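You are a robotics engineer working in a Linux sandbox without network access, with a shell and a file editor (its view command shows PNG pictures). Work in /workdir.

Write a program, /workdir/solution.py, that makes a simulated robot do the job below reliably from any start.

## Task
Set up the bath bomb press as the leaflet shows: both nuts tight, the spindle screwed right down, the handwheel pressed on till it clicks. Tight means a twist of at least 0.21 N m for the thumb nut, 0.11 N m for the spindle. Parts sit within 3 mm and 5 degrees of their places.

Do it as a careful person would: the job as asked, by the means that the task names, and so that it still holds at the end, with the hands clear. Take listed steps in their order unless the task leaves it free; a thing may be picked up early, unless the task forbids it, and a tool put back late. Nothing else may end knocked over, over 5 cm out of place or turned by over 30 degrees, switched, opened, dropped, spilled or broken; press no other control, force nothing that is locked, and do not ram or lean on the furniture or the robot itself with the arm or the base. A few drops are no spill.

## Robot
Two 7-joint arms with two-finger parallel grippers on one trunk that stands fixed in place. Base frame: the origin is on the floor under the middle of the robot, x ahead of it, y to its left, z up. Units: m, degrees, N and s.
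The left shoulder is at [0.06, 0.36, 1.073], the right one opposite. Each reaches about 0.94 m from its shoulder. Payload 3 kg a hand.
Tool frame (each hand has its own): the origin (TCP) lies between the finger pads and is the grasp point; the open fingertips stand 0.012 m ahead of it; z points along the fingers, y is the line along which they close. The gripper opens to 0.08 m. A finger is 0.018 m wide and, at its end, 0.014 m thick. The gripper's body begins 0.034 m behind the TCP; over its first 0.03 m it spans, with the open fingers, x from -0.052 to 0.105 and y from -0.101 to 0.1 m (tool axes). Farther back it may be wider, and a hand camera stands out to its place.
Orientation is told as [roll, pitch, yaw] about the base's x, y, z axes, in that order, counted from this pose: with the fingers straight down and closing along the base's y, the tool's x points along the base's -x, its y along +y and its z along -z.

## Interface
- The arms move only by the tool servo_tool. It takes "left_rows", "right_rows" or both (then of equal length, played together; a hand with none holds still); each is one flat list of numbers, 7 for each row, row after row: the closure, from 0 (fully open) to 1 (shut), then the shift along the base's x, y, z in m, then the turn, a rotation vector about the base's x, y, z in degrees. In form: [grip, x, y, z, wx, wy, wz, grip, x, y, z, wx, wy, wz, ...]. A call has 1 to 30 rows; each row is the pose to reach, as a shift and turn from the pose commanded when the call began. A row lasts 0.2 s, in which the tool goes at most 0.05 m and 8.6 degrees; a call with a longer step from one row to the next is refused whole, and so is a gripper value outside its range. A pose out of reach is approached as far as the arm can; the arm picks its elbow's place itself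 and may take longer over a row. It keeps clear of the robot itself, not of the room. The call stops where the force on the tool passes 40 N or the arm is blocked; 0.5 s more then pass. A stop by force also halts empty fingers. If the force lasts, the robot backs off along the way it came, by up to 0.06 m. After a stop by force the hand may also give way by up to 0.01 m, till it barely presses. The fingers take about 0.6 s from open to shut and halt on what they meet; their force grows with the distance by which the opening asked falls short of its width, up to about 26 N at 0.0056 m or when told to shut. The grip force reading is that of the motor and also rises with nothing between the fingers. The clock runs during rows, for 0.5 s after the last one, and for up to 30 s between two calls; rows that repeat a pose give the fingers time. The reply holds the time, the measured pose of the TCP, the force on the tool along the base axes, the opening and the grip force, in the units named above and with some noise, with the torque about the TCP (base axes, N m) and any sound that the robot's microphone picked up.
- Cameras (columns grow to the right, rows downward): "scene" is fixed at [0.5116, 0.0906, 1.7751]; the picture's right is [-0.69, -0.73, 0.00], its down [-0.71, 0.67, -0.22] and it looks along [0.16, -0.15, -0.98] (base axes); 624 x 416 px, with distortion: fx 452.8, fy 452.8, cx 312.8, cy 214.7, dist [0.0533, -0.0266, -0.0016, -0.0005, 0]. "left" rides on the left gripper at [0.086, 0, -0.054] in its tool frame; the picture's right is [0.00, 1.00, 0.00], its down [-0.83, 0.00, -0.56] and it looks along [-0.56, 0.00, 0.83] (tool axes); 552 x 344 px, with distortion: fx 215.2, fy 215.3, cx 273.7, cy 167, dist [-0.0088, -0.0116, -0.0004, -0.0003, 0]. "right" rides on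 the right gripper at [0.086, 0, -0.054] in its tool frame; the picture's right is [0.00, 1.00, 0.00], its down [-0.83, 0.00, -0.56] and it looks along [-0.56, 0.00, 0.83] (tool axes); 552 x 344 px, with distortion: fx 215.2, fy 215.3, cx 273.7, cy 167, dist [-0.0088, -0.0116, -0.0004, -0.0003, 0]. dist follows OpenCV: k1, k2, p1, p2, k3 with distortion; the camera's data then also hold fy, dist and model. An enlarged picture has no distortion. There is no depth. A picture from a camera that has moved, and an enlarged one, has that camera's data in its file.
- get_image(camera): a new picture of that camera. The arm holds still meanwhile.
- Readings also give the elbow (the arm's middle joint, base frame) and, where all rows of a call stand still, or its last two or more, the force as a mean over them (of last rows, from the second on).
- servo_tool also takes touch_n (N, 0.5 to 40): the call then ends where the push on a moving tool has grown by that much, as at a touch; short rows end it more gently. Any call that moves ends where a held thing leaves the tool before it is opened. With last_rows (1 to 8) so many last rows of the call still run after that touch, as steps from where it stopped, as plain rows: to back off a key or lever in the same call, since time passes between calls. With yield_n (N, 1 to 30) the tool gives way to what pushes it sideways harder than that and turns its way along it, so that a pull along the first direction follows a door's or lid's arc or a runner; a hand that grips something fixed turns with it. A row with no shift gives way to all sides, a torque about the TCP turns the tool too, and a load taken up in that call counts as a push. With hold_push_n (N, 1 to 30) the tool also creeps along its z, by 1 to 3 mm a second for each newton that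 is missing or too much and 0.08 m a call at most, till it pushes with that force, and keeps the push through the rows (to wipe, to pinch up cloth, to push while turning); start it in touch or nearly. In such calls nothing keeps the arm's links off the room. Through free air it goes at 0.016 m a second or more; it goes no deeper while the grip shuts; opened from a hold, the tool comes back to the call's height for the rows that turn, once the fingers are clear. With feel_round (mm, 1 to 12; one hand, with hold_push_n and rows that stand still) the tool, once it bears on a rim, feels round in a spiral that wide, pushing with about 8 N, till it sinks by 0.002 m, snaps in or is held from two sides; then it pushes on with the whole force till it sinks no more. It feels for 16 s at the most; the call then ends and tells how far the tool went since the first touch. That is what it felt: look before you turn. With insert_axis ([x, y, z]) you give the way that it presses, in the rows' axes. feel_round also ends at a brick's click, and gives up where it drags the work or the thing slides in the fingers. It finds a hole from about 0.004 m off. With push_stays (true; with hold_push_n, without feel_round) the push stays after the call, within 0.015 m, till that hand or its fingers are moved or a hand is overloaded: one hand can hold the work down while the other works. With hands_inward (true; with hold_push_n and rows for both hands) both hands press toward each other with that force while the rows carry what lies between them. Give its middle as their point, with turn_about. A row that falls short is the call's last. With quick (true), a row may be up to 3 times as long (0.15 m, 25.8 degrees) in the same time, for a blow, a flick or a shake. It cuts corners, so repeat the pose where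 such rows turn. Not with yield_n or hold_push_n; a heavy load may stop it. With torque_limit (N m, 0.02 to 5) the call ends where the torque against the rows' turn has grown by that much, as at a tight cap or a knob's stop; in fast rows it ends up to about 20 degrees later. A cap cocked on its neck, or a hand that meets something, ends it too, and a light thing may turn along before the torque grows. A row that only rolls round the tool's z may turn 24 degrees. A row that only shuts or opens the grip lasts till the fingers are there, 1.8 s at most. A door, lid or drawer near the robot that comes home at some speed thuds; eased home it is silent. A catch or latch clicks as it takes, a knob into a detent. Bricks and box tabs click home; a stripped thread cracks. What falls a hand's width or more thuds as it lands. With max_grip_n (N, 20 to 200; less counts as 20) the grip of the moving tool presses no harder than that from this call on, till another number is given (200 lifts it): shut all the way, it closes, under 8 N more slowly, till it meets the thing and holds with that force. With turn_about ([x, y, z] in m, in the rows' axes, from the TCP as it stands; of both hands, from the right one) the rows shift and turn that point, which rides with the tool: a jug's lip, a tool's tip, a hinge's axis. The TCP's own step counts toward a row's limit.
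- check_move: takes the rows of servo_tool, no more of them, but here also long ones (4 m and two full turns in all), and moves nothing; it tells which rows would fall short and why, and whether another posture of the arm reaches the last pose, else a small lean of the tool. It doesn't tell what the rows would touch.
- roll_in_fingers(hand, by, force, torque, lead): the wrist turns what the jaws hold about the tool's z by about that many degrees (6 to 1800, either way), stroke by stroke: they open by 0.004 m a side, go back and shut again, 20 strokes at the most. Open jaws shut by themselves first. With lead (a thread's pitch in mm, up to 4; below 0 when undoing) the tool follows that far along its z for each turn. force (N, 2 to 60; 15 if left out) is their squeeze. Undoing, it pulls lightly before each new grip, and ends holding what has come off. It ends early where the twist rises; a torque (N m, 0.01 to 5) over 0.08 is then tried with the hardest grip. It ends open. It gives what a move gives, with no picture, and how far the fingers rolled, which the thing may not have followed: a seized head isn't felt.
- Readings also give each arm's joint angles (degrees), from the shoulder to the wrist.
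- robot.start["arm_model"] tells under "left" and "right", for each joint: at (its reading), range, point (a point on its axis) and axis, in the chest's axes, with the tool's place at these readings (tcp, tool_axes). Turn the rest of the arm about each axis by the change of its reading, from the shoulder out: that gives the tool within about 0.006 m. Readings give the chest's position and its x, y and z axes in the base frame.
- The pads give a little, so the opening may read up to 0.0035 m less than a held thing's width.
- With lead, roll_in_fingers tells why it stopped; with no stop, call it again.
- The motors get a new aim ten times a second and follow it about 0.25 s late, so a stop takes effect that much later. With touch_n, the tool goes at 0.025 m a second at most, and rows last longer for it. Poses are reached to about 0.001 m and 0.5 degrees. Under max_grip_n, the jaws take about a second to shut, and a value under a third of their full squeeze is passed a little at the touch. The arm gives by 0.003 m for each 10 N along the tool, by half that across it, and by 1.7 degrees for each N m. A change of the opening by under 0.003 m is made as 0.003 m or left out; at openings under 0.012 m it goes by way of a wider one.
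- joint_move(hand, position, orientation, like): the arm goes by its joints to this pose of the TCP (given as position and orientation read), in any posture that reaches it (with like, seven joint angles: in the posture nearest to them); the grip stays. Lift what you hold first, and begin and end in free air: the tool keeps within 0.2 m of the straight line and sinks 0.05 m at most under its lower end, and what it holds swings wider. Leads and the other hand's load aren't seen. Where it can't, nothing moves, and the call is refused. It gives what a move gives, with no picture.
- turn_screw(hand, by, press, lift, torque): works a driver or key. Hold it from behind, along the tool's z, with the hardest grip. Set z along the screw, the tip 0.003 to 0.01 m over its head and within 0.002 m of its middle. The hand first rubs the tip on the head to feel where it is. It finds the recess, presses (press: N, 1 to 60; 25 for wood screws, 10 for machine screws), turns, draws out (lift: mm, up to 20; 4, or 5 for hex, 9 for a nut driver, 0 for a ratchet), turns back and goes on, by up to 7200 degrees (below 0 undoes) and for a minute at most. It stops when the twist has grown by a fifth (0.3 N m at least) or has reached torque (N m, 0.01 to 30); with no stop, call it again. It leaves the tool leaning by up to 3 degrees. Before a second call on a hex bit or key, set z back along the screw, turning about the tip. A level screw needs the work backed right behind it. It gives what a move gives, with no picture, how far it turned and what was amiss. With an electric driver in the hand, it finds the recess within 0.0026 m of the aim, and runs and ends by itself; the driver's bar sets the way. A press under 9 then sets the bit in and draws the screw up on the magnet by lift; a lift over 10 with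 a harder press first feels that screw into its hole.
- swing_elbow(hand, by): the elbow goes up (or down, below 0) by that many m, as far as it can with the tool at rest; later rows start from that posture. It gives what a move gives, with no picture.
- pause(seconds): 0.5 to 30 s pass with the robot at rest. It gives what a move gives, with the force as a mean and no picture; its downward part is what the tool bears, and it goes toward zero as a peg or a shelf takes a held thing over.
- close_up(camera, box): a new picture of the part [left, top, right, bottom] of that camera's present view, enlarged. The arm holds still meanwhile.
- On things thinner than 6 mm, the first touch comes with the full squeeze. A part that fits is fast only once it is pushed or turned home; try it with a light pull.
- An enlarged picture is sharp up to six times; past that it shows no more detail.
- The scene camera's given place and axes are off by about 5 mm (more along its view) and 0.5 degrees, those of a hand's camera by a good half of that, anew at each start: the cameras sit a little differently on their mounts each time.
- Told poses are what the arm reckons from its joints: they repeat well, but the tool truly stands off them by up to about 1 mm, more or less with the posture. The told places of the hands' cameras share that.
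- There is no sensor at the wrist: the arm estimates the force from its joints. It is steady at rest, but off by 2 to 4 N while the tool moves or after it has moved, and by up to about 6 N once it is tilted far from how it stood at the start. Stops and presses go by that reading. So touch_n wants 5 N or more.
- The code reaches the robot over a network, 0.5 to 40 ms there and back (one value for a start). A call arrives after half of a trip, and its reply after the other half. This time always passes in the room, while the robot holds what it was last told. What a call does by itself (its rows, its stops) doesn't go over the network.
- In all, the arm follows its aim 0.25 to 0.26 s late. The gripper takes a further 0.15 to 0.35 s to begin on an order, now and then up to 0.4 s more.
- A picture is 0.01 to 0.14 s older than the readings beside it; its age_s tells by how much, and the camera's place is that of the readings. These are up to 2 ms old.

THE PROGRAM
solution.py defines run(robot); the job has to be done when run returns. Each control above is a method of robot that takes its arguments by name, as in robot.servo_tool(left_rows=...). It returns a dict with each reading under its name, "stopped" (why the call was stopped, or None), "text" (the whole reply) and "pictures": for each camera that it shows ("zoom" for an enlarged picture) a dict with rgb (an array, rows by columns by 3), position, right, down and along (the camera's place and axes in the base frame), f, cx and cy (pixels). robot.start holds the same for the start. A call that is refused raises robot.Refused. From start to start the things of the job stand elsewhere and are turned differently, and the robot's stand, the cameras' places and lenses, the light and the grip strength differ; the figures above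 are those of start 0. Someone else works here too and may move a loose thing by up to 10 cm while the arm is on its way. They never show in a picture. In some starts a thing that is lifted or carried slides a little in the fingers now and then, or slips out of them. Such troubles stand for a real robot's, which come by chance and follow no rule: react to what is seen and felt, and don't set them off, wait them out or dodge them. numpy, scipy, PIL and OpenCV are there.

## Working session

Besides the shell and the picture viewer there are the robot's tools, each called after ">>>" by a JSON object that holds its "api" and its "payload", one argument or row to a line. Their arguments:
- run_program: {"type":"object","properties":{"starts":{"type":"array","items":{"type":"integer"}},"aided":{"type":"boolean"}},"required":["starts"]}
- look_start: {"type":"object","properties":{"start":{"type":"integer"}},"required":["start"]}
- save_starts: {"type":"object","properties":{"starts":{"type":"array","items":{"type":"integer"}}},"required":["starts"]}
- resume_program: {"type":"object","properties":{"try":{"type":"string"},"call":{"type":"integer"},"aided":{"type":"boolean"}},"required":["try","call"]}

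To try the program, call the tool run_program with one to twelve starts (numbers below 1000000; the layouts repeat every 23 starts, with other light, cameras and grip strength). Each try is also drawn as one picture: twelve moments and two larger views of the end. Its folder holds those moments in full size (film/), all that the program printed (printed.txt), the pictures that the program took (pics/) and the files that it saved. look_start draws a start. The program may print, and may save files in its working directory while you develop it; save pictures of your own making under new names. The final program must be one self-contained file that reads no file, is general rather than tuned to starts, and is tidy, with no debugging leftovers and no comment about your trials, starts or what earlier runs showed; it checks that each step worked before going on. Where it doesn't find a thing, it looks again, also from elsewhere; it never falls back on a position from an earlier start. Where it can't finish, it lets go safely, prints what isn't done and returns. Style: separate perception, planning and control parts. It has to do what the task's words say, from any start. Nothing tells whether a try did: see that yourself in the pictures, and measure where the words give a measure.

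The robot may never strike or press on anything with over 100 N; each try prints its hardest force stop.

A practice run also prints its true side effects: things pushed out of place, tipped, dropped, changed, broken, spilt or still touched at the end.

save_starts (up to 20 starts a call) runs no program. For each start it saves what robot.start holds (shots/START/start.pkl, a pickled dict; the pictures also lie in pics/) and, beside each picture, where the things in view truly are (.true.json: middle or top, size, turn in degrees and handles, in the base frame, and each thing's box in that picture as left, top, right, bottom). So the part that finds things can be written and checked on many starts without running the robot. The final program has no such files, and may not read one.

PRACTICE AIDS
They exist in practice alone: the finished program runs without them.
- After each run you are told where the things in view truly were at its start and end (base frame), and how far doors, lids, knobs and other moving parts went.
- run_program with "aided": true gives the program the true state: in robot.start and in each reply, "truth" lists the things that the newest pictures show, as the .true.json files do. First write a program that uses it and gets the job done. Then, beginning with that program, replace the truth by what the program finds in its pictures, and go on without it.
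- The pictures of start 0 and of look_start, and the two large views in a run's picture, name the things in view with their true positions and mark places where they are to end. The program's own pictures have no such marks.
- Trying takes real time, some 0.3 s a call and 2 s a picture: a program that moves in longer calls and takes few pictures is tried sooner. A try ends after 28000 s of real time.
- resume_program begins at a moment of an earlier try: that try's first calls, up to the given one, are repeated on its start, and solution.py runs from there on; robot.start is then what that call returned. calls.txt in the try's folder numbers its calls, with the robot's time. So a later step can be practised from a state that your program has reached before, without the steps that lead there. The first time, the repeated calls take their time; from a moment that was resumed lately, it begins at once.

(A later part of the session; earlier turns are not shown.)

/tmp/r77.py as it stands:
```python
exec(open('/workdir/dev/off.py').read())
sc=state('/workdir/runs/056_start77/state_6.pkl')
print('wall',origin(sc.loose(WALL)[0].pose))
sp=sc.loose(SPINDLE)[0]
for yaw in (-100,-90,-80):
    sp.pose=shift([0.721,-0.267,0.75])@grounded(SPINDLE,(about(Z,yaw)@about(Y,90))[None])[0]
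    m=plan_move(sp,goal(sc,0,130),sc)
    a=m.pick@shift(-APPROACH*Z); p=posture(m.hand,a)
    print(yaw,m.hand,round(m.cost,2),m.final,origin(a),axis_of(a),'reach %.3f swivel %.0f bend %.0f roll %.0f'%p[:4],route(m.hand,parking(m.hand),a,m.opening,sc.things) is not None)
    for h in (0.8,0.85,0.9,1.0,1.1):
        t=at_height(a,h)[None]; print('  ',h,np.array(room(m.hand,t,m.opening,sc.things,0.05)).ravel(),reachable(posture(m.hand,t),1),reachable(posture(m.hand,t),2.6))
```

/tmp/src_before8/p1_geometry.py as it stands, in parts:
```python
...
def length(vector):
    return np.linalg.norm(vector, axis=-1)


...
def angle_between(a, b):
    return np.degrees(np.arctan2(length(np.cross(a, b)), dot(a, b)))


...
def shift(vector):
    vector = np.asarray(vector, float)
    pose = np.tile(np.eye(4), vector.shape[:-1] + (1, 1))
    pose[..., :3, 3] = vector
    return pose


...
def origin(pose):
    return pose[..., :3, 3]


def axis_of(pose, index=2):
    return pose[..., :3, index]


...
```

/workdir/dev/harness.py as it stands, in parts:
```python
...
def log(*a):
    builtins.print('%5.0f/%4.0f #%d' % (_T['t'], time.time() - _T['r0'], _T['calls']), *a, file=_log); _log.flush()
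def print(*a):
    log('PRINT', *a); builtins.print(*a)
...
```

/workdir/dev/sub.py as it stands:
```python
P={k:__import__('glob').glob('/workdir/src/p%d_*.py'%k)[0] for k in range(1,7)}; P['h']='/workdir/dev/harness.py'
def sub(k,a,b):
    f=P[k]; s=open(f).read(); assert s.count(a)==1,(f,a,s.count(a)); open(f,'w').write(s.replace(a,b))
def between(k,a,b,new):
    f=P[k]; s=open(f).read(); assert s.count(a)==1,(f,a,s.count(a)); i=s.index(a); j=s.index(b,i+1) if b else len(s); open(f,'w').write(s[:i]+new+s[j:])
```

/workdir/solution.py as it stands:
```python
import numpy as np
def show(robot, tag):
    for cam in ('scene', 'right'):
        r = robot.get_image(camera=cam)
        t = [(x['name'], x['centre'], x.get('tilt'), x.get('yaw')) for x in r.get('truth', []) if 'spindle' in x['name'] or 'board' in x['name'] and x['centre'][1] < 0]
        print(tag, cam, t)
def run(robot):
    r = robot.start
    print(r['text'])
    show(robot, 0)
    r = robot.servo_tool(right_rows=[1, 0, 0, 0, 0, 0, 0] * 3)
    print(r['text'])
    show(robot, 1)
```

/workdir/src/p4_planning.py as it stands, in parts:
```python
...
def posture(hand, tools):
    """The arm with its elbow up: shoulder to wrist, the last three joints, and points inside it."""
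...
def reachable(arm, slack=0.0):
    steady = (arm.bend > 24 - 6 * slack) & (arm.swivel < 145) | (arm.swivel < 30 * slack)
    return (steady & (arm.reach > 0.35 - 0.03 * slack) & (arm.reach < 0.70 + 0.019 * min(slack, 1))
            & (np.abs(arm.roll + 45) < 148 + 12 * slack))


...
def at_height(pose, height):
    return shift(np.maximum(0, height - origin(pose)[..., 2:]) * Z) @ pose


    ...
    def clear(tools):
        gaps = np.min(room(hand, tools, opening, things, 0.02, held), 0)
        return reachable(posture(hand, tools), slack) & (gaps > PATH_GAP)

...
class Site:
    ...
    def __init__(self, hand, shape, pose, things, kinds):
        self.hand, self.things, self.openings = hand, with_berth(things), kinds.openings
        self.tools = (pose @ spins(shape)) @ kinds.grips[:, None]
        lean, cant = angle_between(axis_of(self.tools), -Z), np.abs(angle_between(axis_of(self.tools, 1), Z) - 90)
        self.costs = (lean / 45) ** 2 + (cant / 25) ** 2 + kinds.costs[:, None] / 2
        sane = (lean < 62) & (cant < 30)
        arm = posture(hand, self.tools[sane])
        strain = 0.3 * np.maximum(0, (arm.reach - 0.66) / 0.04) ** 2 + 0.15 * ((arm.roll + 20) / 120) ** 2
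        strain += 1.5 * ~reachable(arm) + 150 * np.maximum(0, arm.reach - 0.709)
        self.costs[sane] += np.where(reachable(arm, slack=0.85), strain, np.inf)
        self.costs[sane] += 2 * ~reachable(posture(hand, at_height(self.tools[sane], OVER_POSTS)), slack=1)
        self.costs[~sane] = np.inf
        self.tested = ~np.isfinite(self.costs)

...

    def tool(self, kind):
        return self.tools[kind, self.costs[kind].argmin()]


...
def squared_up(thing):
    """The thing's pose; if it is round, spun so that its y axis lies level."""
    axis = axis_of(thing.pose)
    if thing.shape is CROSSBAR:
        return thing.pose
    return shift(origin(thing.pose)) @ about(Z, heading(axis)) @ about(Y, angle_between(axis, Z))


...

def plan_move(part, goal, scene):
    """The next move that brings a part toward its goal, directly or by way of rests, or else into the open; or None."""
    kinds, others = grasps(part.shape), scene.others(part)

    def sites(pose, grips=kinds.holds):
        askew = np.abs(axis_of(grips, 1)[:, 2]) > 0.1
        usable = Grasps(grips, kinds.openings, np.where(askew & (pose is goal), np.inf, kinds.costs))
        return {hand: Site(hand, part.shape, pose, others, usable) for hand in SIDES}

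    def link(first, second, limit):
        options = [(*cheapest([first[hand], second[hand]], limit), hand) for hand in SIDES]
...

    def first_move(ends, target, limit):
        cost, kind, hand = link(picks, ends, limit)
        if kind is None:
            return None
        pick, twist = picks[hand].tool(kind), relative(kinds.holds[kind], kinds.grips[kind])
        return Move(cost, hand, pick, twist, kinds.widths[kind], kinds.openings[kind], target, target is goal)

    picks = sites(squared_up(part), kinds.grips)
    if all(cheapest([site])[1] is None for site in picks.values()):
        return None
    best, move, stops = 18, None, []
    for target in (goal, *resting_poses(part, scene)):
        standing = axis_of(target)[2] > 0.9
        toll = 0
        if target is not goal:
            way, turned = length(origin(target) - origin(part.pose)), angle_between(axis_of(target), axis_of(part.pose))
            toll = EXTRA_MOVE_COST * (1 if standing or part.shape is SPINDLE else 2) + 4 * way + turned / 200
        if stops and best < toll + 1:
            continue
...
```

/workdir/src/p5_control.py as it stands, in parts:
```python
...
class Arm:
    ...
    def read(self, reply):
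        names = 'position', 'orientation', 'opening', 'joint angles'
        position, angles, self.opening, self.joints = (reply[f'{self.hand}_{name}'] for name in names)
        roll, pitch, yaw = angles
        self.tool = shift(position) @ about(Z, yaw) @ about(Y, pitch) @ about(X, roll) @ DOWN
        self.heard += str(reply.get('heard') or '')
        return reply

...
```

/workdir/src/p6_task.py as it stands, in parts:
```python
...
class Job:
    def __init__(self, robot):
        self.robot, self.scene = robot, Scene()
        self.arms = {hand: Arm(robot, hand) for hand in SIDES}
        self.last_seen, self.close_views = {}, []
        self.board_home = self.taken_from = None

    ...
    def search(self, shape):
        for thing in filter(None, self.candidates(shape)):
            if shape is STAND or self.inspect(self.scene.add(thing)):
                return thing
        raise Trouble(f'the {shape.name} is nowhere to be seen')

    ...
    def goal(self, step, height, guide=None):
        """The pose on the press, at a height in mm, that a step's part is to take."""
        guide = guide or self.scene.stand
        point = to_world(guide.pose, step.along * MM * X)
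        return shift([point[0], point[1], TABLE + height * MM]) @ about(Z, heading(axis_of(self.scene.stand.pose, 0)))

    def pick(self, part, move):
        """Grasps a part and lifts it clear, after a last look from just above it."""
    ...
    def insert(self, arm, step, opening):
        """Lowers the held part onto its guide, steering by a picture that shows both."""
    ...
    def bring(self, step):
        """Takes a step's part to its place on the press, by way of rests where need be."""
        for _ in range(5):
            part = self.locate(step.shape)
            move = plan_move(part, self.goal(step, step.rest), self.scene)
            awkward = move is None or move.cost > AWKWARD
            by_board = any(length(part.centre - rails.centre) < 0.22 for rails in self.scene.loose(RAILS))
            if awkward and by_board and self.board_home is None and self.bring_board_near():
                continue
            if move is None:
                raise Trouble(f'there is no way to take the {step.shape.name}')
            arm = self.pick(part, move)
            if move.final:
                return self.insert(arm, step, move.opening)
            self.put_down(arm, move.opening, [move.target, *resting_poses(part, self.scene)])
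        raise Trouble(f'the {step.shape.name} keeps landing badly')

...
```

View /tmp/m.png

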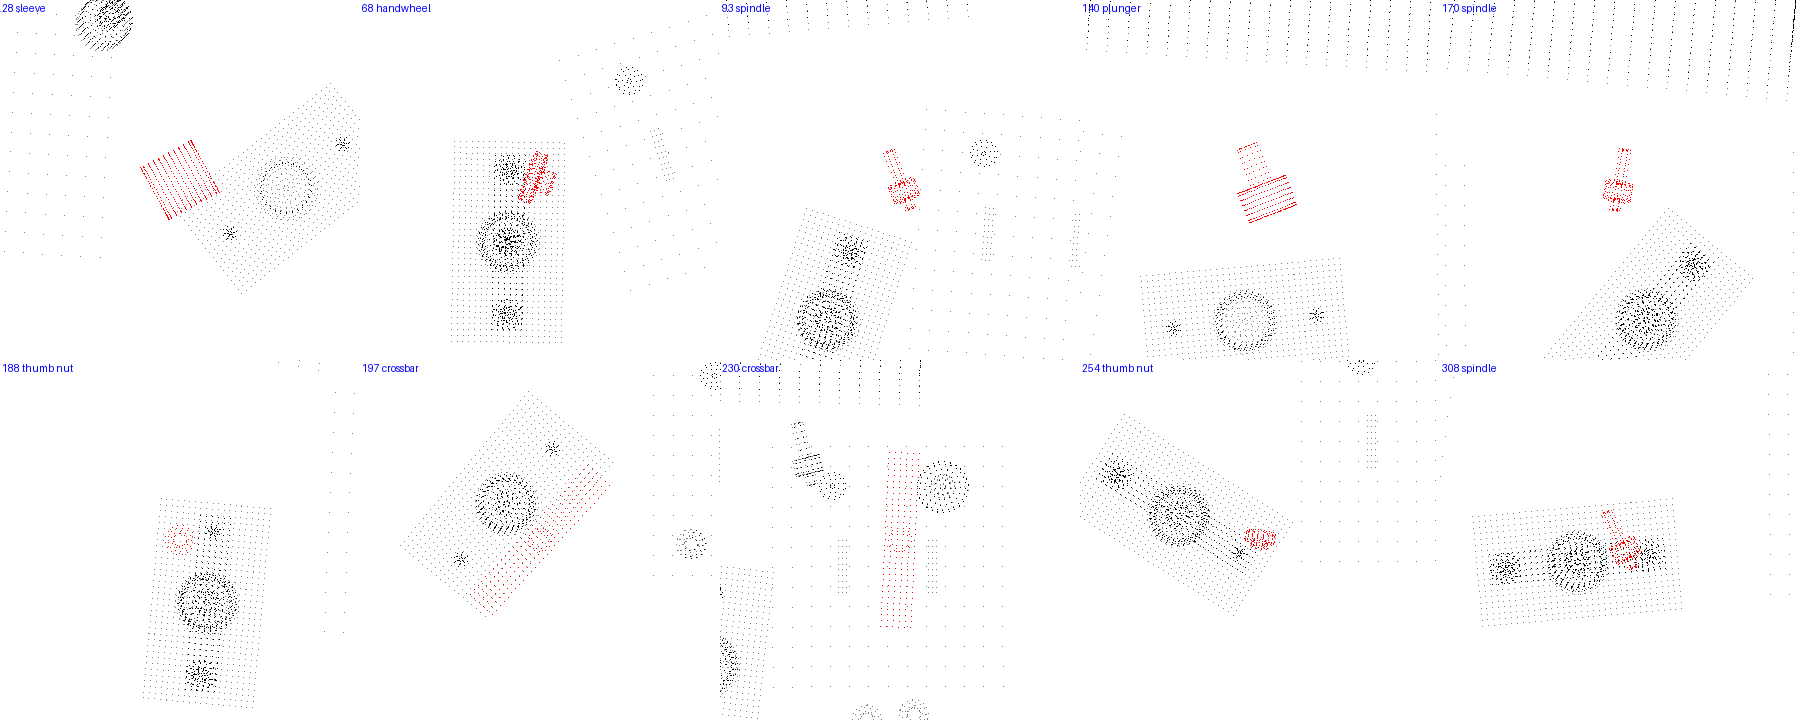

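```bash
cd /workdir && python - <<'E'
import sys; sys.path.insert(0,'dev')
from sub import *
sub(4,"""        self.costs[sane] += np.where(reachable(arm, slack=0.85), strain, np.inf)
        self.costs[sane] += 2 * ~reachable(posture(hand, at_height(self.tools[sane], OVER_POSTS)), slack=1)
""","""        coming = posture(hand, at_height(self.tools[sane] @ shift(-APPROACH * Z), OVER_PARTS))
        self.costs[sane] += np.where(reachable(arm, slack=0.85) & reachable(coming, LAST_SLACK), strain, np.inf)
        self.costs[sane] += 2 * ~reachable(posture(hand, at_height(self.tools[sane], OVER_POSTS)), slack=1)
""")
sub(4,"""    def tool(self, kind):
""",'''    def shun(self, tools):
        """Raises the cost of whatever is much like one of these tool poses."""
        for tool in tools:
            angles = [angle_between(axis_of(self.tools, index), axis_of(tool, index)) for index in (1, 2)]
            self.costs += 2 * (np.max(angles, 0) < 20) * (length(origin(self.tools) - origin(tool)) < 0.012)

    def tool(self, kind):
''')
sub(4,'''def plan_move(part, goal, scene):
    """The next move that brings a part toward its goal, directly or by way of rests, or else into the open; or None."""
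''','''def plan_move(part, goal, scene, failed=()):
    """The next move that brings a part toward its goal, directly or by way of rests, or else into the open; or None.

    failed lists tool poses at which taking a part has just gone wrong.
    """
''')
sub(4,"""    picks = sites(squared_up(part), kinds.grips)
""","""    picks = sites(squared_up(part), kinds.grips)
    for site in picks.values():
        site.shun(failed)
""")
sub(6,"self.last_seen, self.close_views = {}, []","self.last_seen, self.close_views, self.failed_picks = {}, [], []")
sub(6,"move = plan_move(part, self.goal(step, step.rest), self.scene)","move = plan_move(part, self.goal(step, step.rest), self.scene, self.failed_picks)")
sub(6,"""            arm = self.pick(part, move)
""","""            self.failed_picks.append(move.pick)
            arm = self.pick(part, move)
            self.failed_picks.clear()
""")
E
python dev/mc3.py 95,27; python /tmp/r77.py | grep right
python - <<'E'
import glob,re
import numpy as np
for f in sorted(glob.glob('/workdir/runs/0[3-5]*/log.txt')):
    L=open(f).read().split('\n')
    if 'PROB' in open(f[:-7]+'solution.py').read().split('EXTRA=')[-1][:3000]: continue
    for k,l in enumerate(L):
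        if 'slipped out' in l:
            t=next((x for x in L[k::-1] if ' take p' in x),None); nx=next((x for x in L[k:] if re.search(r' find  [a-z]',x)),'')
            if t: print(f[14:-8],l.split('the ')[1].split(' slipped')[0],'dt',int(l.split('/')[0])-int(t.split('/')[0]),re.search(r'\[.*?\]',t).group(0),'->',nx[22:80])
E
```

```text
ok   95 thumb nut L7 [ 0.681 -0.232  0.766] y-8 t102 d0.63 r0.2 w29 l4 | r3.2 w29 l42F 9s
ok   27 spindle L11 [ 0.929 -0.26   0.752] y-35 t76 d0.87 r5.6 w32 l35 | r2.4 w28 l37F 31s
-100 right 2.45 True [ 0.7141 -0.3064  0.8   ] [ 0.1057  0.5995 -0.7934] reach 0.574 swivel 40 bend 47 roll 55 True
-90 right 2.45 True [ 0.721 -0.307  0.8  ] [-0.      0.6088 -0.7934] reach 0.597 swivel 30 bend 54 roll 53 True
-80 right 2.44 True [ 0.7279 -0.3064  0.8   ] [-0.1057  0.5995 -0.7934] reach 0.621 swivel 21 bend 62 roll 50 True
030_start0 sleeve dt 11 [0.7606 0.2919 0.7965] -> d  plunger [0.7946 0.1186 0.7874] t0 ERR [-0.4  0.6  0.4] 
030_start0 plunger dt 8 [0.7942 0.1194 0.811 ] -> d  plunger [ 0.6903 -0.0891  0.829 ] t91 ERR [ 0.3 -0.1 -0
030_start0 thumb nut dt 6 [ 0.6744 -0.2462  0.7663] -> d  thumb nut [ 0.7631 -0.1485  0.7469] t178 ERR [ 1.1 -1.5
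030_start5 plunger dt 5 [0.7953 0.1088 0.7679] -> d  plunger [0.7803 0.1544 0.7619] t109 ERR [ 0.3 -0.6 -1.1
030_start5 spindle dt 5 [ 0.7948 -0.2281  0.766 ] -> d  spindle [ 0.81   -0.2236  0.7632] t89 ERR [ 1.  -0.6 -0
030_start5 spindle dt 11 [ 0.6773 -0.3036  0.7673] -> d  spindle [ 0.7185 -0.0312  0.7469] t98 ERR [ 1.5 -0.2 -7
030_start5 spindle dt 7 [ 0.7165 -0.0498  0.7616] -> d  spindle [ 0.7185 -0.3146  0.7624] t91 ERR [ 0.5 -1.6 -1
030_start6 thumb nut dt 8 [ 0.6949 -0.3026  0.7694] -> d  thumb nut [ 0.67   -0.15    0.7495] t19 ERR [ 1.  -0.  
030_start6 thumb nut dt 2 [ 0.6525 -0.1555  0.7613] -> d  thumb nut [ 0.6544 -0.1554  0.7494] t18 ERR [ 0.4 -0.4 
030_start6 thumb nut dt 8 [ 0.6542 -0.1542  0.7611] -> d  spindle [ 0.7646 -0.2938  0.7646] t90 ERR [0.6 0.2 0.6]
030_start6 spindle dt 24 [ 0.7346 -0.2855  0.7708] -> d  handwheel [ 0.7711 -0.3994  0.7631] t2 ERR [ 0.1 -0.4  
030_start6 handwheel dt 5 [ 0.7713 -0.4     0.7709] -> d  handwheel [ 0.8164 -0.5756  0.7674] t89 ERR [1.4 0.4 0.
030_start7 crossbar dt 2 [ 0.7561 -0.237   0.7711] -> d  crossbar [ 0.755  -0.2386  0.7673] t1 ERR [-1.  -1.6 -0
030_start7 thumb nut dt 26 [ 0.6255 -0.1566  0.762 ] -> d  thumb nut [ 0.6782 -0.2744  0.758 ] t3 ERR [-0.8 -1.4  
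030_start7 spindle dt 5 [ 0.8151 -0.1888  0.763 ] -> d  spindle [ 0.8044 -0.2294  0.7542] t91 ERR [-0.6 -1.4 -0
030_start7 spindle dt 6 [ 0.7556 -0.2522  0.7698] -> d  spindle [ 0.7335 -0.213   0.7632] t89 ERR [-0.5 -1.  -0
030_start7 spindle dt 1 [ 0.7558 -0.2514  0.7684] -> d  spindle [ 0.7459 -0.2435  0.7635] t92 ERR [-2.1 -1.5 -0
030_start7 handwheel dt 9 [ 0.7382 -0.337   0.7716] -> d  handwheel [ 0.6963 -0.0673  0.7498] t20 ERR [  0.3   2.
031_start11 sleeve dt 10 [0.8508 0.3926 0.7989] -> d  sleeve [0.8068 0.0967 0.7691] t90 ERR [-0.2  0.7 -0.9] 
031_start11 sleeve dt 17 [0.7828 0.2292 0.7843] -> d  stand [ 0.7294 -0.0211  0.8222] t0 ERR [ 0.4 -0.1  0.2]
031_start3 handwheel dt 13 [ 0.7709 -0.4914  0.7713] -> 
031_start8 handwheel dt 6 [ 0.8546 -0.2511  0.771 ] -> d  handwheel [ 0.8407 -0.2322  0.765 ] t48 ERR [ 1.7 -1.2 
031_start8 handwheel dt 8 [ 0.8385 -0.2384  0.7793] -> d  handwheel [ 0.712  -0.0515  0.762 ] t160 ERR [ 0.  -0.5
035_start4 sleeve dt 4 [0.7523 0.3752 0.7957] -> d  sleeve [0.7343 0.3289 0.7776] t0 ERR [ 0.3  0.9 -1.4] t
035_start4 thumb nut dt 1 [ 0.6028 -0.2946  0.7591] -> d  thumb nut [ 0.6307 -0.2221  0.7529] t56 ERR [-0.3 -0.1 
035_start4 handwheel dt 3 [ 0.8362 -0.3294  0.7717] -> d  handwheel [ 0.8299 -0.3126  0.762 ] t2 ERR [-0.1  0.4 -
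035_start6 cup dt 8 [0.6172 0.2224 0.7734] -> d  sleeve [0.7257 0.377  0.7791] t0 ERR [0.7 0.  0.1] t0 e
035_start6 sleeve dt 3 [0.7254 0.3763 0.7961] -> d  sleeve [0.7147 0.2991 0.7786] t1 ERR [ 0.7  0.1 -0.4] t
039_start13 cup dt 2 [0.6427 0.1938 0.778 ] ->   cup [0.6423 0.1925 0.7645] t2 ERR [-0.7 -1.5 -1.5] t0 e0
039_start13 plunger dt 5 [0.8084 0.2336 0.8104] -> d  plunger [0.7578 0.1576 0.7642] t91 ERR [-1.2  0.6 -1.8]
039_start13 plunger dt 3 [0.7513 0.1858 0.7718] -> 
044_start13 crossbar dt 3 [ 0.7583 -0.275   0.7702] -> d  crossbar [ 0.7524 -0.2583  0.7677] t1 ERR [ 0.4  0.7 -0
049_start32 sleeve dt 3 [0.7291 0.4552 0.7852] -> d  sleeve [0.7319 0.4476 0.769 ] t1 ERR [-1.1 -2.4  0. ] t
049_start50 sleeve dt 5 [0.7528 0.3743 0.7946] -> d  sleeve [0.7154 0.2235 0.7773] t1 ERR [-0.6 -0.5 -1.7] t
054_start49 crossbar dt 4 [ 0.8027 -0.3949  0.7714] -> d  crossbar [ 0.7751 -0.2412  0.7555] t5 e0.83 c0.71 n614 
054_start49 thumb nut dt 4 [ 0.7125 -0.3083  0.7662] -> d  thumb nut [ 0.6878 -0.3933  0.7577] t2 e0.85 c1.00 n162
054_start49 handwheel dt 4 [ 0.7686 -0.4914  0.7726] -> d  handwheel [ 0.7703 -0.4232  0.7653] t13 e0.68 c0.99 n20
054_start56 handwheel dt 2 [ 0.904  -0.4266  0.774 ] -> d  handwheel [ 0.9027 -0.4324  0.7625] t2 e0.78 c0.95 n200
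054_start57 handwheel dt 2 [ 0.8255 -0.3678  0.7718] -> d  stand [ 0.7254 -0.0117  0.8223] t0 e0.52 c0.67 n1338 o8
054_start58 thumb nut dt 4 [ 0.6113 -0.2568  0.7559] -> d  thumb nut [ 0.6965 -0.1532  0.7573] t1 e0.83 c0.99 n162
054_start58 spindle dt 1 [ 0.7623 -0.277   0.7698] -> d  spindle [ 0.7584 -0.248   0.7637] t90 e0.65 c1.00 n366 
054_start58 handwheel dt 4 [ 0.7578 -0.3709  0.7728] -> d  handwheel [ 0.7446 -0.3044  0.763 ] t2 e0.83 c0.97 n189
054_start60 thumb nut dt 1 [ 0.6775 -0.1972  0.766 ] -> d  thumb nut [ 0.6771 -0.1968  0.7563] t2 e0.73 c0.97 n246
054_start60 thumb nut dt 1 [ 0.6772 -0.1972  0.7654] -> d  thumb nut [ 0.6758 -0.197   0.7564] t2 e0.75 c0.95 n246
054_start61 cup dt 5 [0.607  0.2534 0.7705] -> d  cup [0.6677 0.1107 0.7549] t0 e0.77 c0.75 n529 o33
056_start20 handwheel dt 4 [ 0.8163 -0.3049  0.7635] -> d  handwheel [ 0.7718 -0.1774  0.7627] t2 ERR [-0.2  0.6 -
056_start77 thumb nut dt 2 [ 0.7051 -0.2219  0.7662] -> d  thumb nut [ 0.7064 -0.222   0.7566] t2 ERR [ 0.4 -0.  -
```

```bash
cd /workdir && ./build V=2 && (timeout 6000 python dev/mc3.py 330 770 > /tmp/mc3a.txt 2>&1 &) ; sleep 1; echo started
```

```text
started
```

>>> {"api": "run_program", "payload": {
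  "starts": [39,40,41,42,44,45,66,100,63,64,67,123],
  "aided": false
}}

```text
start 39: the program ran to its end; ended at 1513 s after 658 calls; force stops 0; side effects: none; picture: runs/060_start39/film.png
truly, at the start (base frame, m): press stand middle [0.716, 0.106, 0.822], turned -56.0 degrees; pink mold cup middle [0.655, 0.274, 0.766], turned -161.0 degrees; mold sleeve middle [0.708, 0.521, 0.769], turned -161.0 degrees; purple plunger middle [0.812, 0.306, 0.787], turned -90.0 degrees; crossbar middle [0.758, -0.175, 0.768], turned -90.0 degrees; thumb nut middle [0.666, -0.087, 0.757], turned -7.0 degrees; thumb nut middle [0.613, -0.169, 0.747], turned -54.0 degrees; spindle middle [0.811, -0.132, 0.764], turned 120.0 degrees; black handwheel middle [0.838, -0.23, 0.763], turned -90.0 degrees; parts board middle [0.747, 0.356, 0.745], turned -90.0 degrees; parts board middle [0.758, -0.175, 0.765], turned -90.0 degrees
truly, at the end (base frame, m): press stand middle [0.684, 0.082, 0.822], turned -57.0 degrees; pink mold cup middle [0.684, 0.081, 0.77], turned -103.0 degrees; mold sleeve middle [0.683, 0.081, 0.789], turned -170.0 degrees; purple plunger middle [0.683, 0.081, 0.823], turned -89.0 degrees; crossbar middle [0.685, 0.082, 0.883], turned 123.0 degrees; thumb nut middle [0.724, 0.021, 0.894], turned 40.0 degrees; thumb nut middle [0.645, 0.142, 0.894], turned -87.0 degrees; spindle middle [0.685, 0.082, 0.892], turned 38.0 degrees; black handwheel middle [0.685, 0.082, 0.926], turned -57.0 degrees; door middle [0.05, -0.572, 0.999], turned to 0.0 degrees (shut 0.0, open 100.0)
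truly, parts that move: door turns from 0 (shut) to 100 (open) degrees: 0 at the start, 0 to 0 on the way, 0 at the end
Trouble: the cup slipped out of the fingers.
Trouble: the cup slipped out of the fingers.
Trouble: the crossbar slipped out of the fingers.
The press is set up.

start 40: the program ran to its end; ended at 1444 s after 605 calls; force stops 0; side effects: none; picture: runs/060_start40/film.png
truly, at the start (base frame, m): press stand middle [0.697, 0.094, 0.822], turned -170.0 degrees; pink mold cup middle [0.639, 0.244, 0.766], turned -28.0 degrees; mold sleeve middle [0.731, 0.344, 0.779], turned -177.0 degrees; purple plunger middle [0.786, 0.254, 0.787], turned 23.0 degrees; crossbar middle [0.758, -0.225, 0.768], turned -90.0 degrees; thumb nut middle [0.653, -0.155, 0.757], turned -134.0 degrees; thumb nut middle [0.683, -0.265, 0.757], turned -90.0 degrees; spindle middle [0.815, -0.208, 0.764], turned -173.0 degrees; black handwheel middle [0.868, -0.36, 0.758], turned -102.0 degrees; parts board middle [0.731, 0.352, 0.745], turned -87.0 degrees; parts board middle [0.758, -0.225, 0.765], turned -90.0 degrees
truly, at the end (base frame, m): press stand middle [0.666, -0.011, 0.822], turned -173.0 degrees; pink mold cup middle [0.666, -0.011, 0.77], turned -54.0 degrees; mold sleeve middle [0.665, -0.01, 0.789], turned 167.0 degrees; purple plunger middle [0.665, -0.01, 0.823], turned 3.0 degrees; crossbar middle [0.667, -0.011, 0.883], turned -173.0 degrees; thumb nut middle [0.595, -0.02, 0.894], turned -116.0 degrees; thumb nut middle [0.737, -0.002, 0.894], turned -83.0 degrees; spindle middle [0.667, -0.011, 0.892], turned -41.0 degrees; black handwheel middle [0.667, -0.011, 0.926], turned -60.0 degrees
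Trouble: the spindle slipped out of the fingers.
Trouble: the handwheel slipped out of the fingers.
The press is set up.

start 41: the program ran to its end; ended at 1611 s after 632 calls; force stops 0; side effects: none; picture: runs/060_start41/film.png
truly, at the start (base frame, m): press stand middle [0.708, 0.008, 0.822], turned 21.0 degrees; pink mold cup middle [0.632, 0.211, 0.764], turned 39.0 degrees; mold sleeve middle [0.796, 0.31, 0.779], turned 98.0 degrees; purple plunger middle [0.822, 0.141, 0.782], turned -80.0 degrees; crossbar middle [0.758, -0.275, 0.768], turned -90.0 degrees; thumb nut middle [0.672, -0.246, 0.757], turned 5.0 degrees; thumb nut middle [0.624, -0.318, 0.754], turned 93.0 degrees; spindle middle [0.903, -0.288, 0.753], turned -86.0 degrees; black handwheel middle [0.838, -0.33, 0.763], turned -90.0 degrees; parts board middle [0.758, -0.275, 0.765], turned -90.0 degrees; parts board middle [0.762, 0.277, 0.745], turned -91.0 degrees
truly, at the end (base frame, m): press stand middle [0.676, -0.043, 0.822], turned 24.0 degrees; pink mold cup middle [0.676, -0.044, 0.77], turned 94.0 degrees; mold sleeve middle [0.676, -0.044, 0.789], turned 108.0 degrees; purple plunger middle [0.677, -0.044, 0.823], turned -20.0 degrees; crossbar middle [0.676, -0.043, 0.883], turned -156.0 degrees; thumb nut middle [0.61, -0.073, 0.894], turned -61.0 degrees; thumb nut middle [0.741, -0.014, 0.894], turned -42.0 degrees; spindle middle [0.676, -0.043, 0.892], turned -11.0 degrees; black handwheel middle [0.676, -0.043, 0.926], turned -74.0 degrees
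The press is set up.

start 42: the program ran to its end; ended at 1391 s after 602 calls; force stops 0; side effects: none; picture: runs/060_start42/film.png
truly, at the start (base frame, m): press stand middle [0.736, 0.105, 0.822], turned -33.0 degrees; pink mold cup middle [0.678, 0.317, 0.766], turned 96.0 degrees; mold sleeve middle [0.728, 0.412, 0.779], turned 29.0 degrees; purple plunger middle [0.883, 0.248, 0.782], turned -113.0 degrees; crossbar middle [0.758, -0.175, 0.768], turned -90.0 degrees; thumb nut middle [0.617, -0.12, 0.747], turned -150.0 degrees; thumb nut middle [0.613, -0.225, 0.747], turned -49.0 degrees; spindle middle [0.846, -0.16, 0.764], turned 142.0 degrees; black handwheel middle [0.838, -0.23, 0.763], turned -90.0 degrees; parts board middle [0.758, -0.175, 0.765], turned -90.0 degrees; parts board middle [0.773, 0.375, 0.745], turned -90.0 degrees; teal washcloth middle [0.955, -0.38, 0.763], its own corners [[0.95, -0.389, 0.743], [1.063, -0.402, 0.745], [1.004, -0.433, 0.776], [0.826, -0.407, 0.743]], 26% lying open
truly, at the end (base frame, m): press stand middle [0.676, 0.058, 0.822], turned -34.0 degrees; pink mold cup middle [0.676, 0.057, 0.77], turned 16.0 degrees; mold sleeve middle [0.677, 0.057, 0.789], turned -28.0 degrees; purple plunger middle [0.677, 0.058, 0.823], turned 174.0 degrees; crossbar middle [0.676, 0.058, 0.883], turned 147.0 degrees; thumb nut middle [0.736, 0.018, 0.894], turned 165.0 degrees; thumb nut middle [0.616, 0.098, 0.894], turned -17.0 degrees; spindle middle [0.676, 0.058, 0.892], turned -140.0 degrees; black handwheel middle [0.676, 0.058, 0.926], turned -64.0 degrees; door middle [0.05, -0.572, 0.999], turned to 0.0 degrees (shut 0.0, open 100.0)
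truly, parts that move: door turns from 0 (shut) to 100 (open) degrees: 0 at the start, 0 to 0 on the way, 0 at the end
Trouble: the handwheel has been moved.
The press is set up.

start 44: the program ran to its end; ended at 1479 s after 580 calls; force stops 0; side effects: none; picture: runs/060_start44/film.png
truly, at the start (base frame, m): press stand middle [0.788, 0.061, 0.822], turned -5.0 degrees; pink mold cup middle [0.6, 0.195, 0.756], turned -22.0 degrees; mold sleeve middle [0.815, 0.357, 0.779], turned -87.0 degrees; purple plunger middle [0.843, 0.176, 0.787], turned 46.0 degrees; crossbar middle [0.755, -0.289, 0.768], turned -90.0 degrees; thumb nut middle [0.628, -0.253, 0.753], turned 146.0 degrees; thumb nut middle [0.702, -0.308, 0.757], turned -22.0 degrees; spindle middle [0.905, -0.274, 0.753], turned 76.0 degrees; black handwheel middle [0.848, -0.39, 0.763], turned -15.0 degrees; parts board middle [0.755, -0.289, 0.765], turned -90.0 degrees; parts board middle [0.755, 0.283, 0.745], turned -95.0 degrees
truly, at the end (base frame, m): press stand middle [0.669, -0.006, 0.822], turned -9.0 degrees; pink mold cup middle [0.669, -0.006, 0.77], turned -35.0 degrees; mold sleeve middle [0.669, -0.007, 0.789], turned -118.0 degrees; purple plunger middle [0.67, -0.007, 0.823], turned 19.0 degrees; crossbar middle [0.668, -0.006, 0.883], turned 172.0 degrees; thumb nut middle [0.598, 0.005, 0.894], turned -102.0 degrees; thumb nut middle [0.74, -0.017, 0.894], turned 7.0 degrees; spindle middle [0.668, -0.006, 0.892], turned 129.0 degrees; black handwheel middle [0.668, -0.006, 0.926], turned 19.0 degrees
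The press is set up.

start 45: the program ran to its end; ended at 473 s after 261 calls; force stops 0; side effects: none; picture: runs/060_start45/film.png
truly, at the start (base frame, m): press stand middle [0.745, 0.086, 0.822], turned 56.0 degrees; pink mold cup middle [0.641, 0.361, 0.763], turned 16.0 degrees; mold sleeve middle [0.721, 0.452, 0.779], turned 156.0 degrees; purple plunger middle [0.879, 0.267, 0.782], turned 140.0 degrees; crossbar middle [0.758, -0.175, 0.768], turned -90.0 degrees; thumb nut middle [0.602, -0.165, 0.747], turned -177.0 degrees; thumb nut middle [0.683, -0.215, 0.757], turned -90.0 degrees; spindle middle [0.86, -0.101, 0.764], turned -79.0 degrees; black handwheel middle [0.838, -0.23, 0.763], turned -90.0 degrees; parts board middle [0.758, -0.175, 0.765], turned -90.0 degrees; parts board middle [0.783, 0.404, 0.745], turned -100.0 degrees; teal washcloth middle [0.955, -0.38, 0.763], its own corners [[0.95, -0.389, 0.743], [1.063, -0.402, 0.745], [1.004, -0.433, 0.776], [0.826, -0.407, 0.743]], 26% lying open
truly, at the end (base frame, m): press stand middle [0.665, 0.072, 0.822], turned 53.0 degrees; pink mold cup middle [0.665, 0.072, 0.77], turned -58.0 degrees; mold sleeve middle [0.666, 0.073, 0.789], turned 80.0 degrees; purple plunger middle [0.93, 0.265, 0.766], turned 9.0 degrees; crossbar middle [0.758, -0.175, 0.768], turned -90.0 degrees; thumb nut middle [0.602, -0.165, 0.747], turned -177.0 degrees; thumb nut middle [0.683, -0.215, 0.757], turned -90.0 degrees; spindle middle [0.86, -0.101, 0.764], turned -79.0 degrees; black handwheel middle [0.838, -0.23, 0.763], turned -90.0 degrees; door middle [0.05, -0.572, 0.999], turned to 0.0 degrees (shut 0.0, open 100.0)
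truly, parts that move: door turns from 0 (shut) to 100 (open) degrees: 0 at the start, 0 to 0 on the way, 0 at the end
Trouble: the plunger slipped out of the fingers.
Trouble: there is no way to take the plunger.
Trouble: there is no way to take the plunger.
Trouble: there is no way to take the plunger.
Trouble: there is no way to take the plunger.
Trouble: there is no way to take the plunger.
Not done: plunger in the sleeve, crossbar on the posts, first thumb nut tight, second thumb nut tight, spindle screwed down, handwheel pressed on.

start 66: the program ran to its end; ended at 1795 s after 850 calls; force stops 0; side effects: none; picture: runs/060_start66/film.png
truly, at the start (base frame, m): press stand middle [0.771, 0.132, 0.822], turned 165.0 degrees; pink mold cup middle [0.596, 0.352, 0.756], turned 42.0 degrees; mold sleeve middle [0.766, 0.394, 0.779], turned 164.0 degrees; purple plunger middle [0.872, 0.258, 0.782], turned -177.0 degrees; crossbar middle [0.755, -0.161, 0.768], turned -94.0 degrees; thumb nut middle [0.625, -0.121, 0.749], turned -27.0 degrees; thumb nut middle [0.702, -0.197, 0.757], turned -31.0 degrees; spindle middle [0.883, -0.131, 0.755], turned 6.0 degrees; black handwheel middle [0.816, -0.301, 0.758], turned -15.0 degrees; parts board middle [0.755, -0.161, 0.765], turned -94.0 degrees; parts board middle [0.747, 0.37, 0.745], turned -90.0 degrees; teal washcloth middle [0.955, -0.38, 0.763], its own corners [[0.95, -0.389, 0.743], [1.063, -0.402, 0.745], [1.004, -0.433, 0.776], [0.826, -0.407, 0.743]], 26% lying open
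truly, at the end (base frame, m): press stand middle [0.668, 0.044, 0.822], turned 163.0 degrees; pink mold cup middle [0.669, 0.044, 0.77], turned 19.0 degrees; mold sleeve middle [0.669, 0.044, 0.789], turned 124.0 degrees; purple plunger middle [0.67, 0.043, 0.823], turned 111.0 degrees; crossbar middle [0.668, 0.044, 0.883], turned -17.0 degrees; thumb nut middle [0.737, 0.023, 0.894], turned -141.0 degrees; thumb nut middle [0.599, 0.065, 0.894], turned 25.0 degrees; spindle middle [0.668, 0.044, 0.892], turned -137.0 degrees; black handwheel middle [0.668, 0.044, 0.926], turned -2.0 degrees; door middle [0.05, -0.572, 0.999], turned to 0.0 degrees (shut 0.0, open 100.0)
truly, parts that move: door turns from 0 (shut) to 100 (open) degrees: 0 at the start, 0 to 0 on the way, 0 at the end
Trouble: the cup slipped out of the fingers.
Trouble: the crossbar slipped out of the fingers.
Trouble: the thumb nut slipped out of the fingers.
Trouble: the thumb nut slipped out of the fingers.
Trouble: the handwheel slipped out of the fingers.
The press is set up.

start 100: the program ran to its end; ended at 1323 s after 543 calls; force stops 0; side effects: none; picture: runs/060_start100/film.png
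truly, at the start (base frame, m): press stand middle [0.748, 0.088, 0.822], turned 176.0 degrees; pink mold cup middle [0.631, 0.272, 0.766], turned 51.0 degrees; mold sleeve middle [0.829, 0.452, 0.779], turned 129.0 degrees; purple plunger middle [0.88, 0.274, 0.782], turned -162.0 degrees; crossbar middle [0.767, -0.189, 0.768], turned -73.0 degrees; thumb nut middle [0.627, -0.223, 0.747], turned -111.0 degrees; thumb nut middle [0.706, -0.222, 0.757], turned 50.0 degrees; spindle middle [0.844, -0.16, 0.764], turned 128.0 degrees; black handwheel middle [0.855, -0.25, 0.763], turned -99.0 degrees; parts board middle [0.767, -0.189, 0.765], turned -73.0 degrees; parts board middle [0.74, 0.374, 0.745], turned -87.0 degrees; teal washcloth middle [0.955, -0.38, 0.763], its own corners [[0.95, -0.389, 0.743], [1.063, -0.402, 0.745], [1.004, -0.433, 0.776], [0.826, -0.407, 0.743]], 26% lying open
truly, at the end (base frame, m): press stand middle [0.669, 0.007, 0.822], turned 176.0 degrees; pink mold cup middle [0.668, 0.007, 0.77], turned 35.0 degrees; mold sleeve middle [0.668, 0.008, 0.789], turned 96.0 degrees; purple plunger middle [0.668, 0.009, 0.823], turned 140.0 degrees; crossbar middle [0.668, 0.007, 0.883], turned 176.0 degrees; thumb nut middle [0.597, 0.012, 0.894], turned -96.0 degrees; thumb nut middle [0.741, 0.002, 0.894], turned 72.0 degrees; spindle middle [0.668, 0.007, 0.892], turned -8.0 degrees; black handwheel middle [0.668, 0.007, 0.926], turned -63.0 degrees; door middle [0.05, -0.572, 0.999], turned to 0.0 degrees (shut 0.0, open 100.0)
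truly, parts that move: door turns from 0 (shut) to 100 (open) degrees: 0 at the start, 0 to 0 on the way, 0 at the end
The press is set up.

start 63: the program ran to its end; ended at 1317 s after 501 calls; force stops 0; side effects: none; picture: runs/060_start63/film.png
truly, at the start (base frame, m): press stand middle [0.697, 0.094, 0.822], turned -170.0 degrees; pink mold cup middle [0.639, 0.244, 0.766], turned -28.0 degrees; mold sleeve middle [0.731, 0.344, 0.779], turned -177.0 degrees; purple plunger middle [0.786, 0.254, 0.787], turned 23.0 degrees; crossbar middle [0.758, -0.225, 0.768], turned -90.0 degrees; thumb nut middle [0.653, -0.155, 0.757], turned -134.0 degrees; thumb nut middle [0.683, -0.265, 0.757], turned -90.0 degrees; spindle middle [0.815, -0.208, 0.764], turned -173.0 degrees; black handwheel middle [0.868, -0.36, 0.758], turned -102.0 degrees; parts board middle [0.758, -0.225, 0.765], turned -90.0 degrees; parts board middle [0.731, 0.352, 0.745], turned -87.0 degrees
truly, at the end (base frame, m): press stand middle [0.671, -0.015, 0.822], turned -172.0 degrees; pink mold cup middle [0.671, -0.015, 0.77], turned -49.0 degrees; mold sleeve middle [0.67, -0.015, 0.789], turned 169.0 degrees; purple plunger middle [0.67, -0.015, 0.823], turned 11.0 degrees; crossbar middle [0.671, -0.016, 0.883], turned -172.0 degrees; thumb nut middle [0.599, -0.025, 0.894], turned -166.0 degrees; thumb nut middle [0.742, -0.006, 0.894], turned -86.0 degrees; spindle middle [0.671, -0.016, 0.892], turned -40.0 degrees; black handwheel middle [0.671, -0.016, 0.926], turned 29.0 degrees
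The press is set up.

start 64: the program ran to its end; ended at 1384 s after 756 calls; force stops 0; side effects: none; picture: runs/060_start64/film.png
truly, at the start (base frame, m): press stand middle [0.708, 0.008, 0.822], turned 21.0 degrees; pink mold cup middle [0.632, 0.211, 0.764], turned 39.0 degrees; mold sleeve middle [0.796, 0.31, 0.779], turned 98.0 degrees; purple plunger middle [0.822, 0.141, 0.782], turned -80.0 degrees; crossbar middle [0.758, -0.275, 0.768], turned -90.0 degrees; thumb nut middle [0.672, -0.246, 0.757], turned 5.0 degrees; thumb nut middle [0.624, -0.318, 0.754], turned 93.0 degrees; spindle middle [0.903, -0.288, 0.753], turned -86.0 degrees; black handwheel middle [0.838, -0.33, 0.763], turned -90.0 degrees; parts board middle [0.758, -0.275, 0.765], turned -90.0 degrees; parts board middle [0.762, 0.277, 0.745], turned -91.0 degrees
truly, at the end (base frame, m): press stand middle [0.68, -0.035, 0.822], turned 21.0 degrees; pink mold cup middle [0.681, -0.035, 0.77], turned 85.0 degrees; mold sleeve middle [0.681, -0.036, 0.789], turned 96.0 degrees; purple plunger middle [0.681, -0.037, 0.823], turned 40.0 degrees; crossbar middle [0.681, -0.035, 0.883], turned -159.0 degrees; thumb nut middle [0.729, -0.274, 0.757], turned 26.0 degrees; thumb nut middle [0.748, -0.01, 0.894], turned -160.0 degrees; spindle middle [0.903, -0.288, 0.753], turned -86.0 degrees; black handwheel middle [0.838, -0.33, 0.763], turned -90.0 degrees
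Trouble: the thumb nut is not right down.
Trouble: the thumb nut would not go in.
Trouble: the thumb nut would not go in.
Trouble: the thumb nut would not go in.
Trouble: the thumb nut would not go in.
Trouble: the thumb nut would not go in.
Not done: first thumb nut tight, second thumb nut tight, spindle screwed down, handwheel pressed on.

start 67: the program ran to its end; ended at 1572 s after 636 calls; force stops 0; side effects: none; picture: runs/060_start67/film.png
truly, at the start (base frame, m): press stand middle [0.788, 0.061, 0.822], turned -5.0 degrees; pink mold cup middle [0.6, 0.195, 0.756], turned -22.0 degrees; mold sleeve middle [0.815, 0.357, 0.779], turned -87.0 degrees; purple plunger middle [0.843, 0.176, 0.787], turned 46.0 degrees; crossbar middle [0.755, -0.289, 0.768], turned -90.0 degrees; thumb nut middle [0.628, -0.253, 0.753], turned 146.0 degrees; thumb nut middle [0.702, -0.308, 0.757], turned -22.0 degrees; spindle middle [0.905, -0.274, 0.753], turned 76.0 degrees; black handwheel middle [0.848, -0.39, 0.763], turned -15.0 degrees; parts board middle [0.755, 0.283, 0.745], turned -95.0 degrees; parts board middle [0.755, -0.289, 0.765], turned -90.0 degrees
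truly, at the end (base frame, m): press stand middle [0.671, -0.003, 0.822], turned -10.0 degrees; pink mold cup middle [0.671, -0.004, 0.77], turned -37.0 degrees; mold sleeve middle [0.672, -0.003, 0.789], turned -110.0 degrees; purple plunger middle [0.673, -0.003, 0.823], turned 18.0 degrees; crossbar middle [0.671, -0.003, 0.883], turned 170.0 degrees; thumb nut middle [0.6, 0.009, 0.894], turned -103.0 degrees; thumb nut middle [0.742, -0.016, 0.894], turned 10.0 degrees; spindle middle [0.671, -0.003, 0.892], turned 22.0 degrees; black handwheel middle [0.671, -0.003, 0.926], turned 12.0 degrees
Trouble: the sleeve slipped out of the fingers.
Trouble: the spindle slipped out of the fingers.
The press is set up.

start 123: the program ran to its end; ended at 1460 s after 607 calls; force stops 0; side effects: none; picture: runs/060_start123/film.png
truly, at the start (base frame, m): press stand middle [0.748, 0.088, 0.822], turned 176.0 degrees; pink mold cup middle [0.631, 0.272, 0.766], turned 51.0 degrees; mold sleeve middle [0.829, 0.452, 0.779], turned 129.0 degrees; purple plunger middle [0.88, 0.274, 0.782], turned -162.0 degrees; crossbar middle [0.767, -0.189, 0.768], turned -73.0 degrees; thumb nut middle [0.627, -0.223, 0.747], turned -111.0 degrees; thumb nut middle [0.706, -0.222, 0.757], turned 50.0 degrees; spindle middle [0.844, -0.16, 0.764], turned 128.0 degrees; black handwheel middle [0.855, -0.25, 0.763], turned -99.0 degrees; parts board middle [0.767, -0.189, 0.765], turned -73.0 degrees; parts board middle [0.74, 0.374, 0.745], turned -87.0 degrees
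truly, at the end (base frame, m): press stand middle [0.67, 0.012, 0.822], turned 173.0 degrees; pink mold cup middle [0.67, 0.012, 0.77], turned 30.0 degrees; mold sleeve middle [0.671, 0.012, 0.789], turned 86.0 degrees; purple plunger middle [0.672, 0.013, 0.823], turned 133.0 degrees; crossbar middle [0.67, 0.012, 0.883], turned 173.0 degrees; thumb nut middle [0.599, 0.021, 0.894], turned -105.0 degrees; thumb nut middle [0.742, 0.003, 0.894], turned 58.0 degrees; spindle middle [0.67, 0.012, 0.892], turned -8.0 degrees; black handwheel middle [0.67, 0.012, 0.926], turned -52.0 degrees; door middle [0.05, -0.572, 0.999], turned to 0.0 degrees (shut 0.0, open 100.0)
truly, parts that move: door turns from 0 (shut) to 100 (open) degrees: 0 at the start, 0 to 0 on the way, 0 at the end
Trouble: the sleeve slipped out of the fingers.
Trouble: the handwheel slipped out of the fingers.
The press is set up.
```

```bash
cd /workdir && ls runs | tail -30 && grep -v ^ok /tmp/mc3a.txt | head -40; grep -c ^ok /tmp/mc3a.txt
```

```text
055_start16
055_start17
055_start18
055_start19
055_start20
055_start21
055_start22
055_start71
055_start72
055_start73
055_start76
055_start77
056_start20
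056_start43
056_start77
057_start20
058_start20
059_start20
060_start100
060_start123
060_start39
060_start40
060_start41
060_start42
060_start44
060_start45
060_start63
060_start64
060_start66
060_start67
FAIL 430 thumb nut L2 [ 0.665 -0.051  0.76 ] y-147 t180 d0.68 none 9s
FAIL 480 thumb nut L17 [ 0.72  -0.041  0.768] y16 t102 d0.73 none | drag | none 10s
FAIL 500 spindle L13 [ 0.805 -0.02   0.765] y116 t76 d0.82 none 16s
FAIL 595 thumb nut L18 [ 0.62  -0.046  0.768] y-104 t102 d0.64 none 6s
FAIL 623 thumb nut L16 [0.754 0.032 0.76 ] y164 t0 d0.77 none | drag | none 12s
FAIL 637 crossbar L15 [ 0.694 -0.071  0.76 ] y3 t0 d0.70 none | drag | none 1s
FAIL 667 thumb nut L0 [ 0.714 -0.142  0.748] y48 t180 d0.69 none | drag | none 11s
FAIL 708 cup L9 [ 0.787 -0.069  0.778] y-107 t90 d0.78 none | drag | none 2s
FAIL 728 handwheel L15 [ 0.806 -0.015  0.753] y170 t180 d0.82 none 3s
431
```

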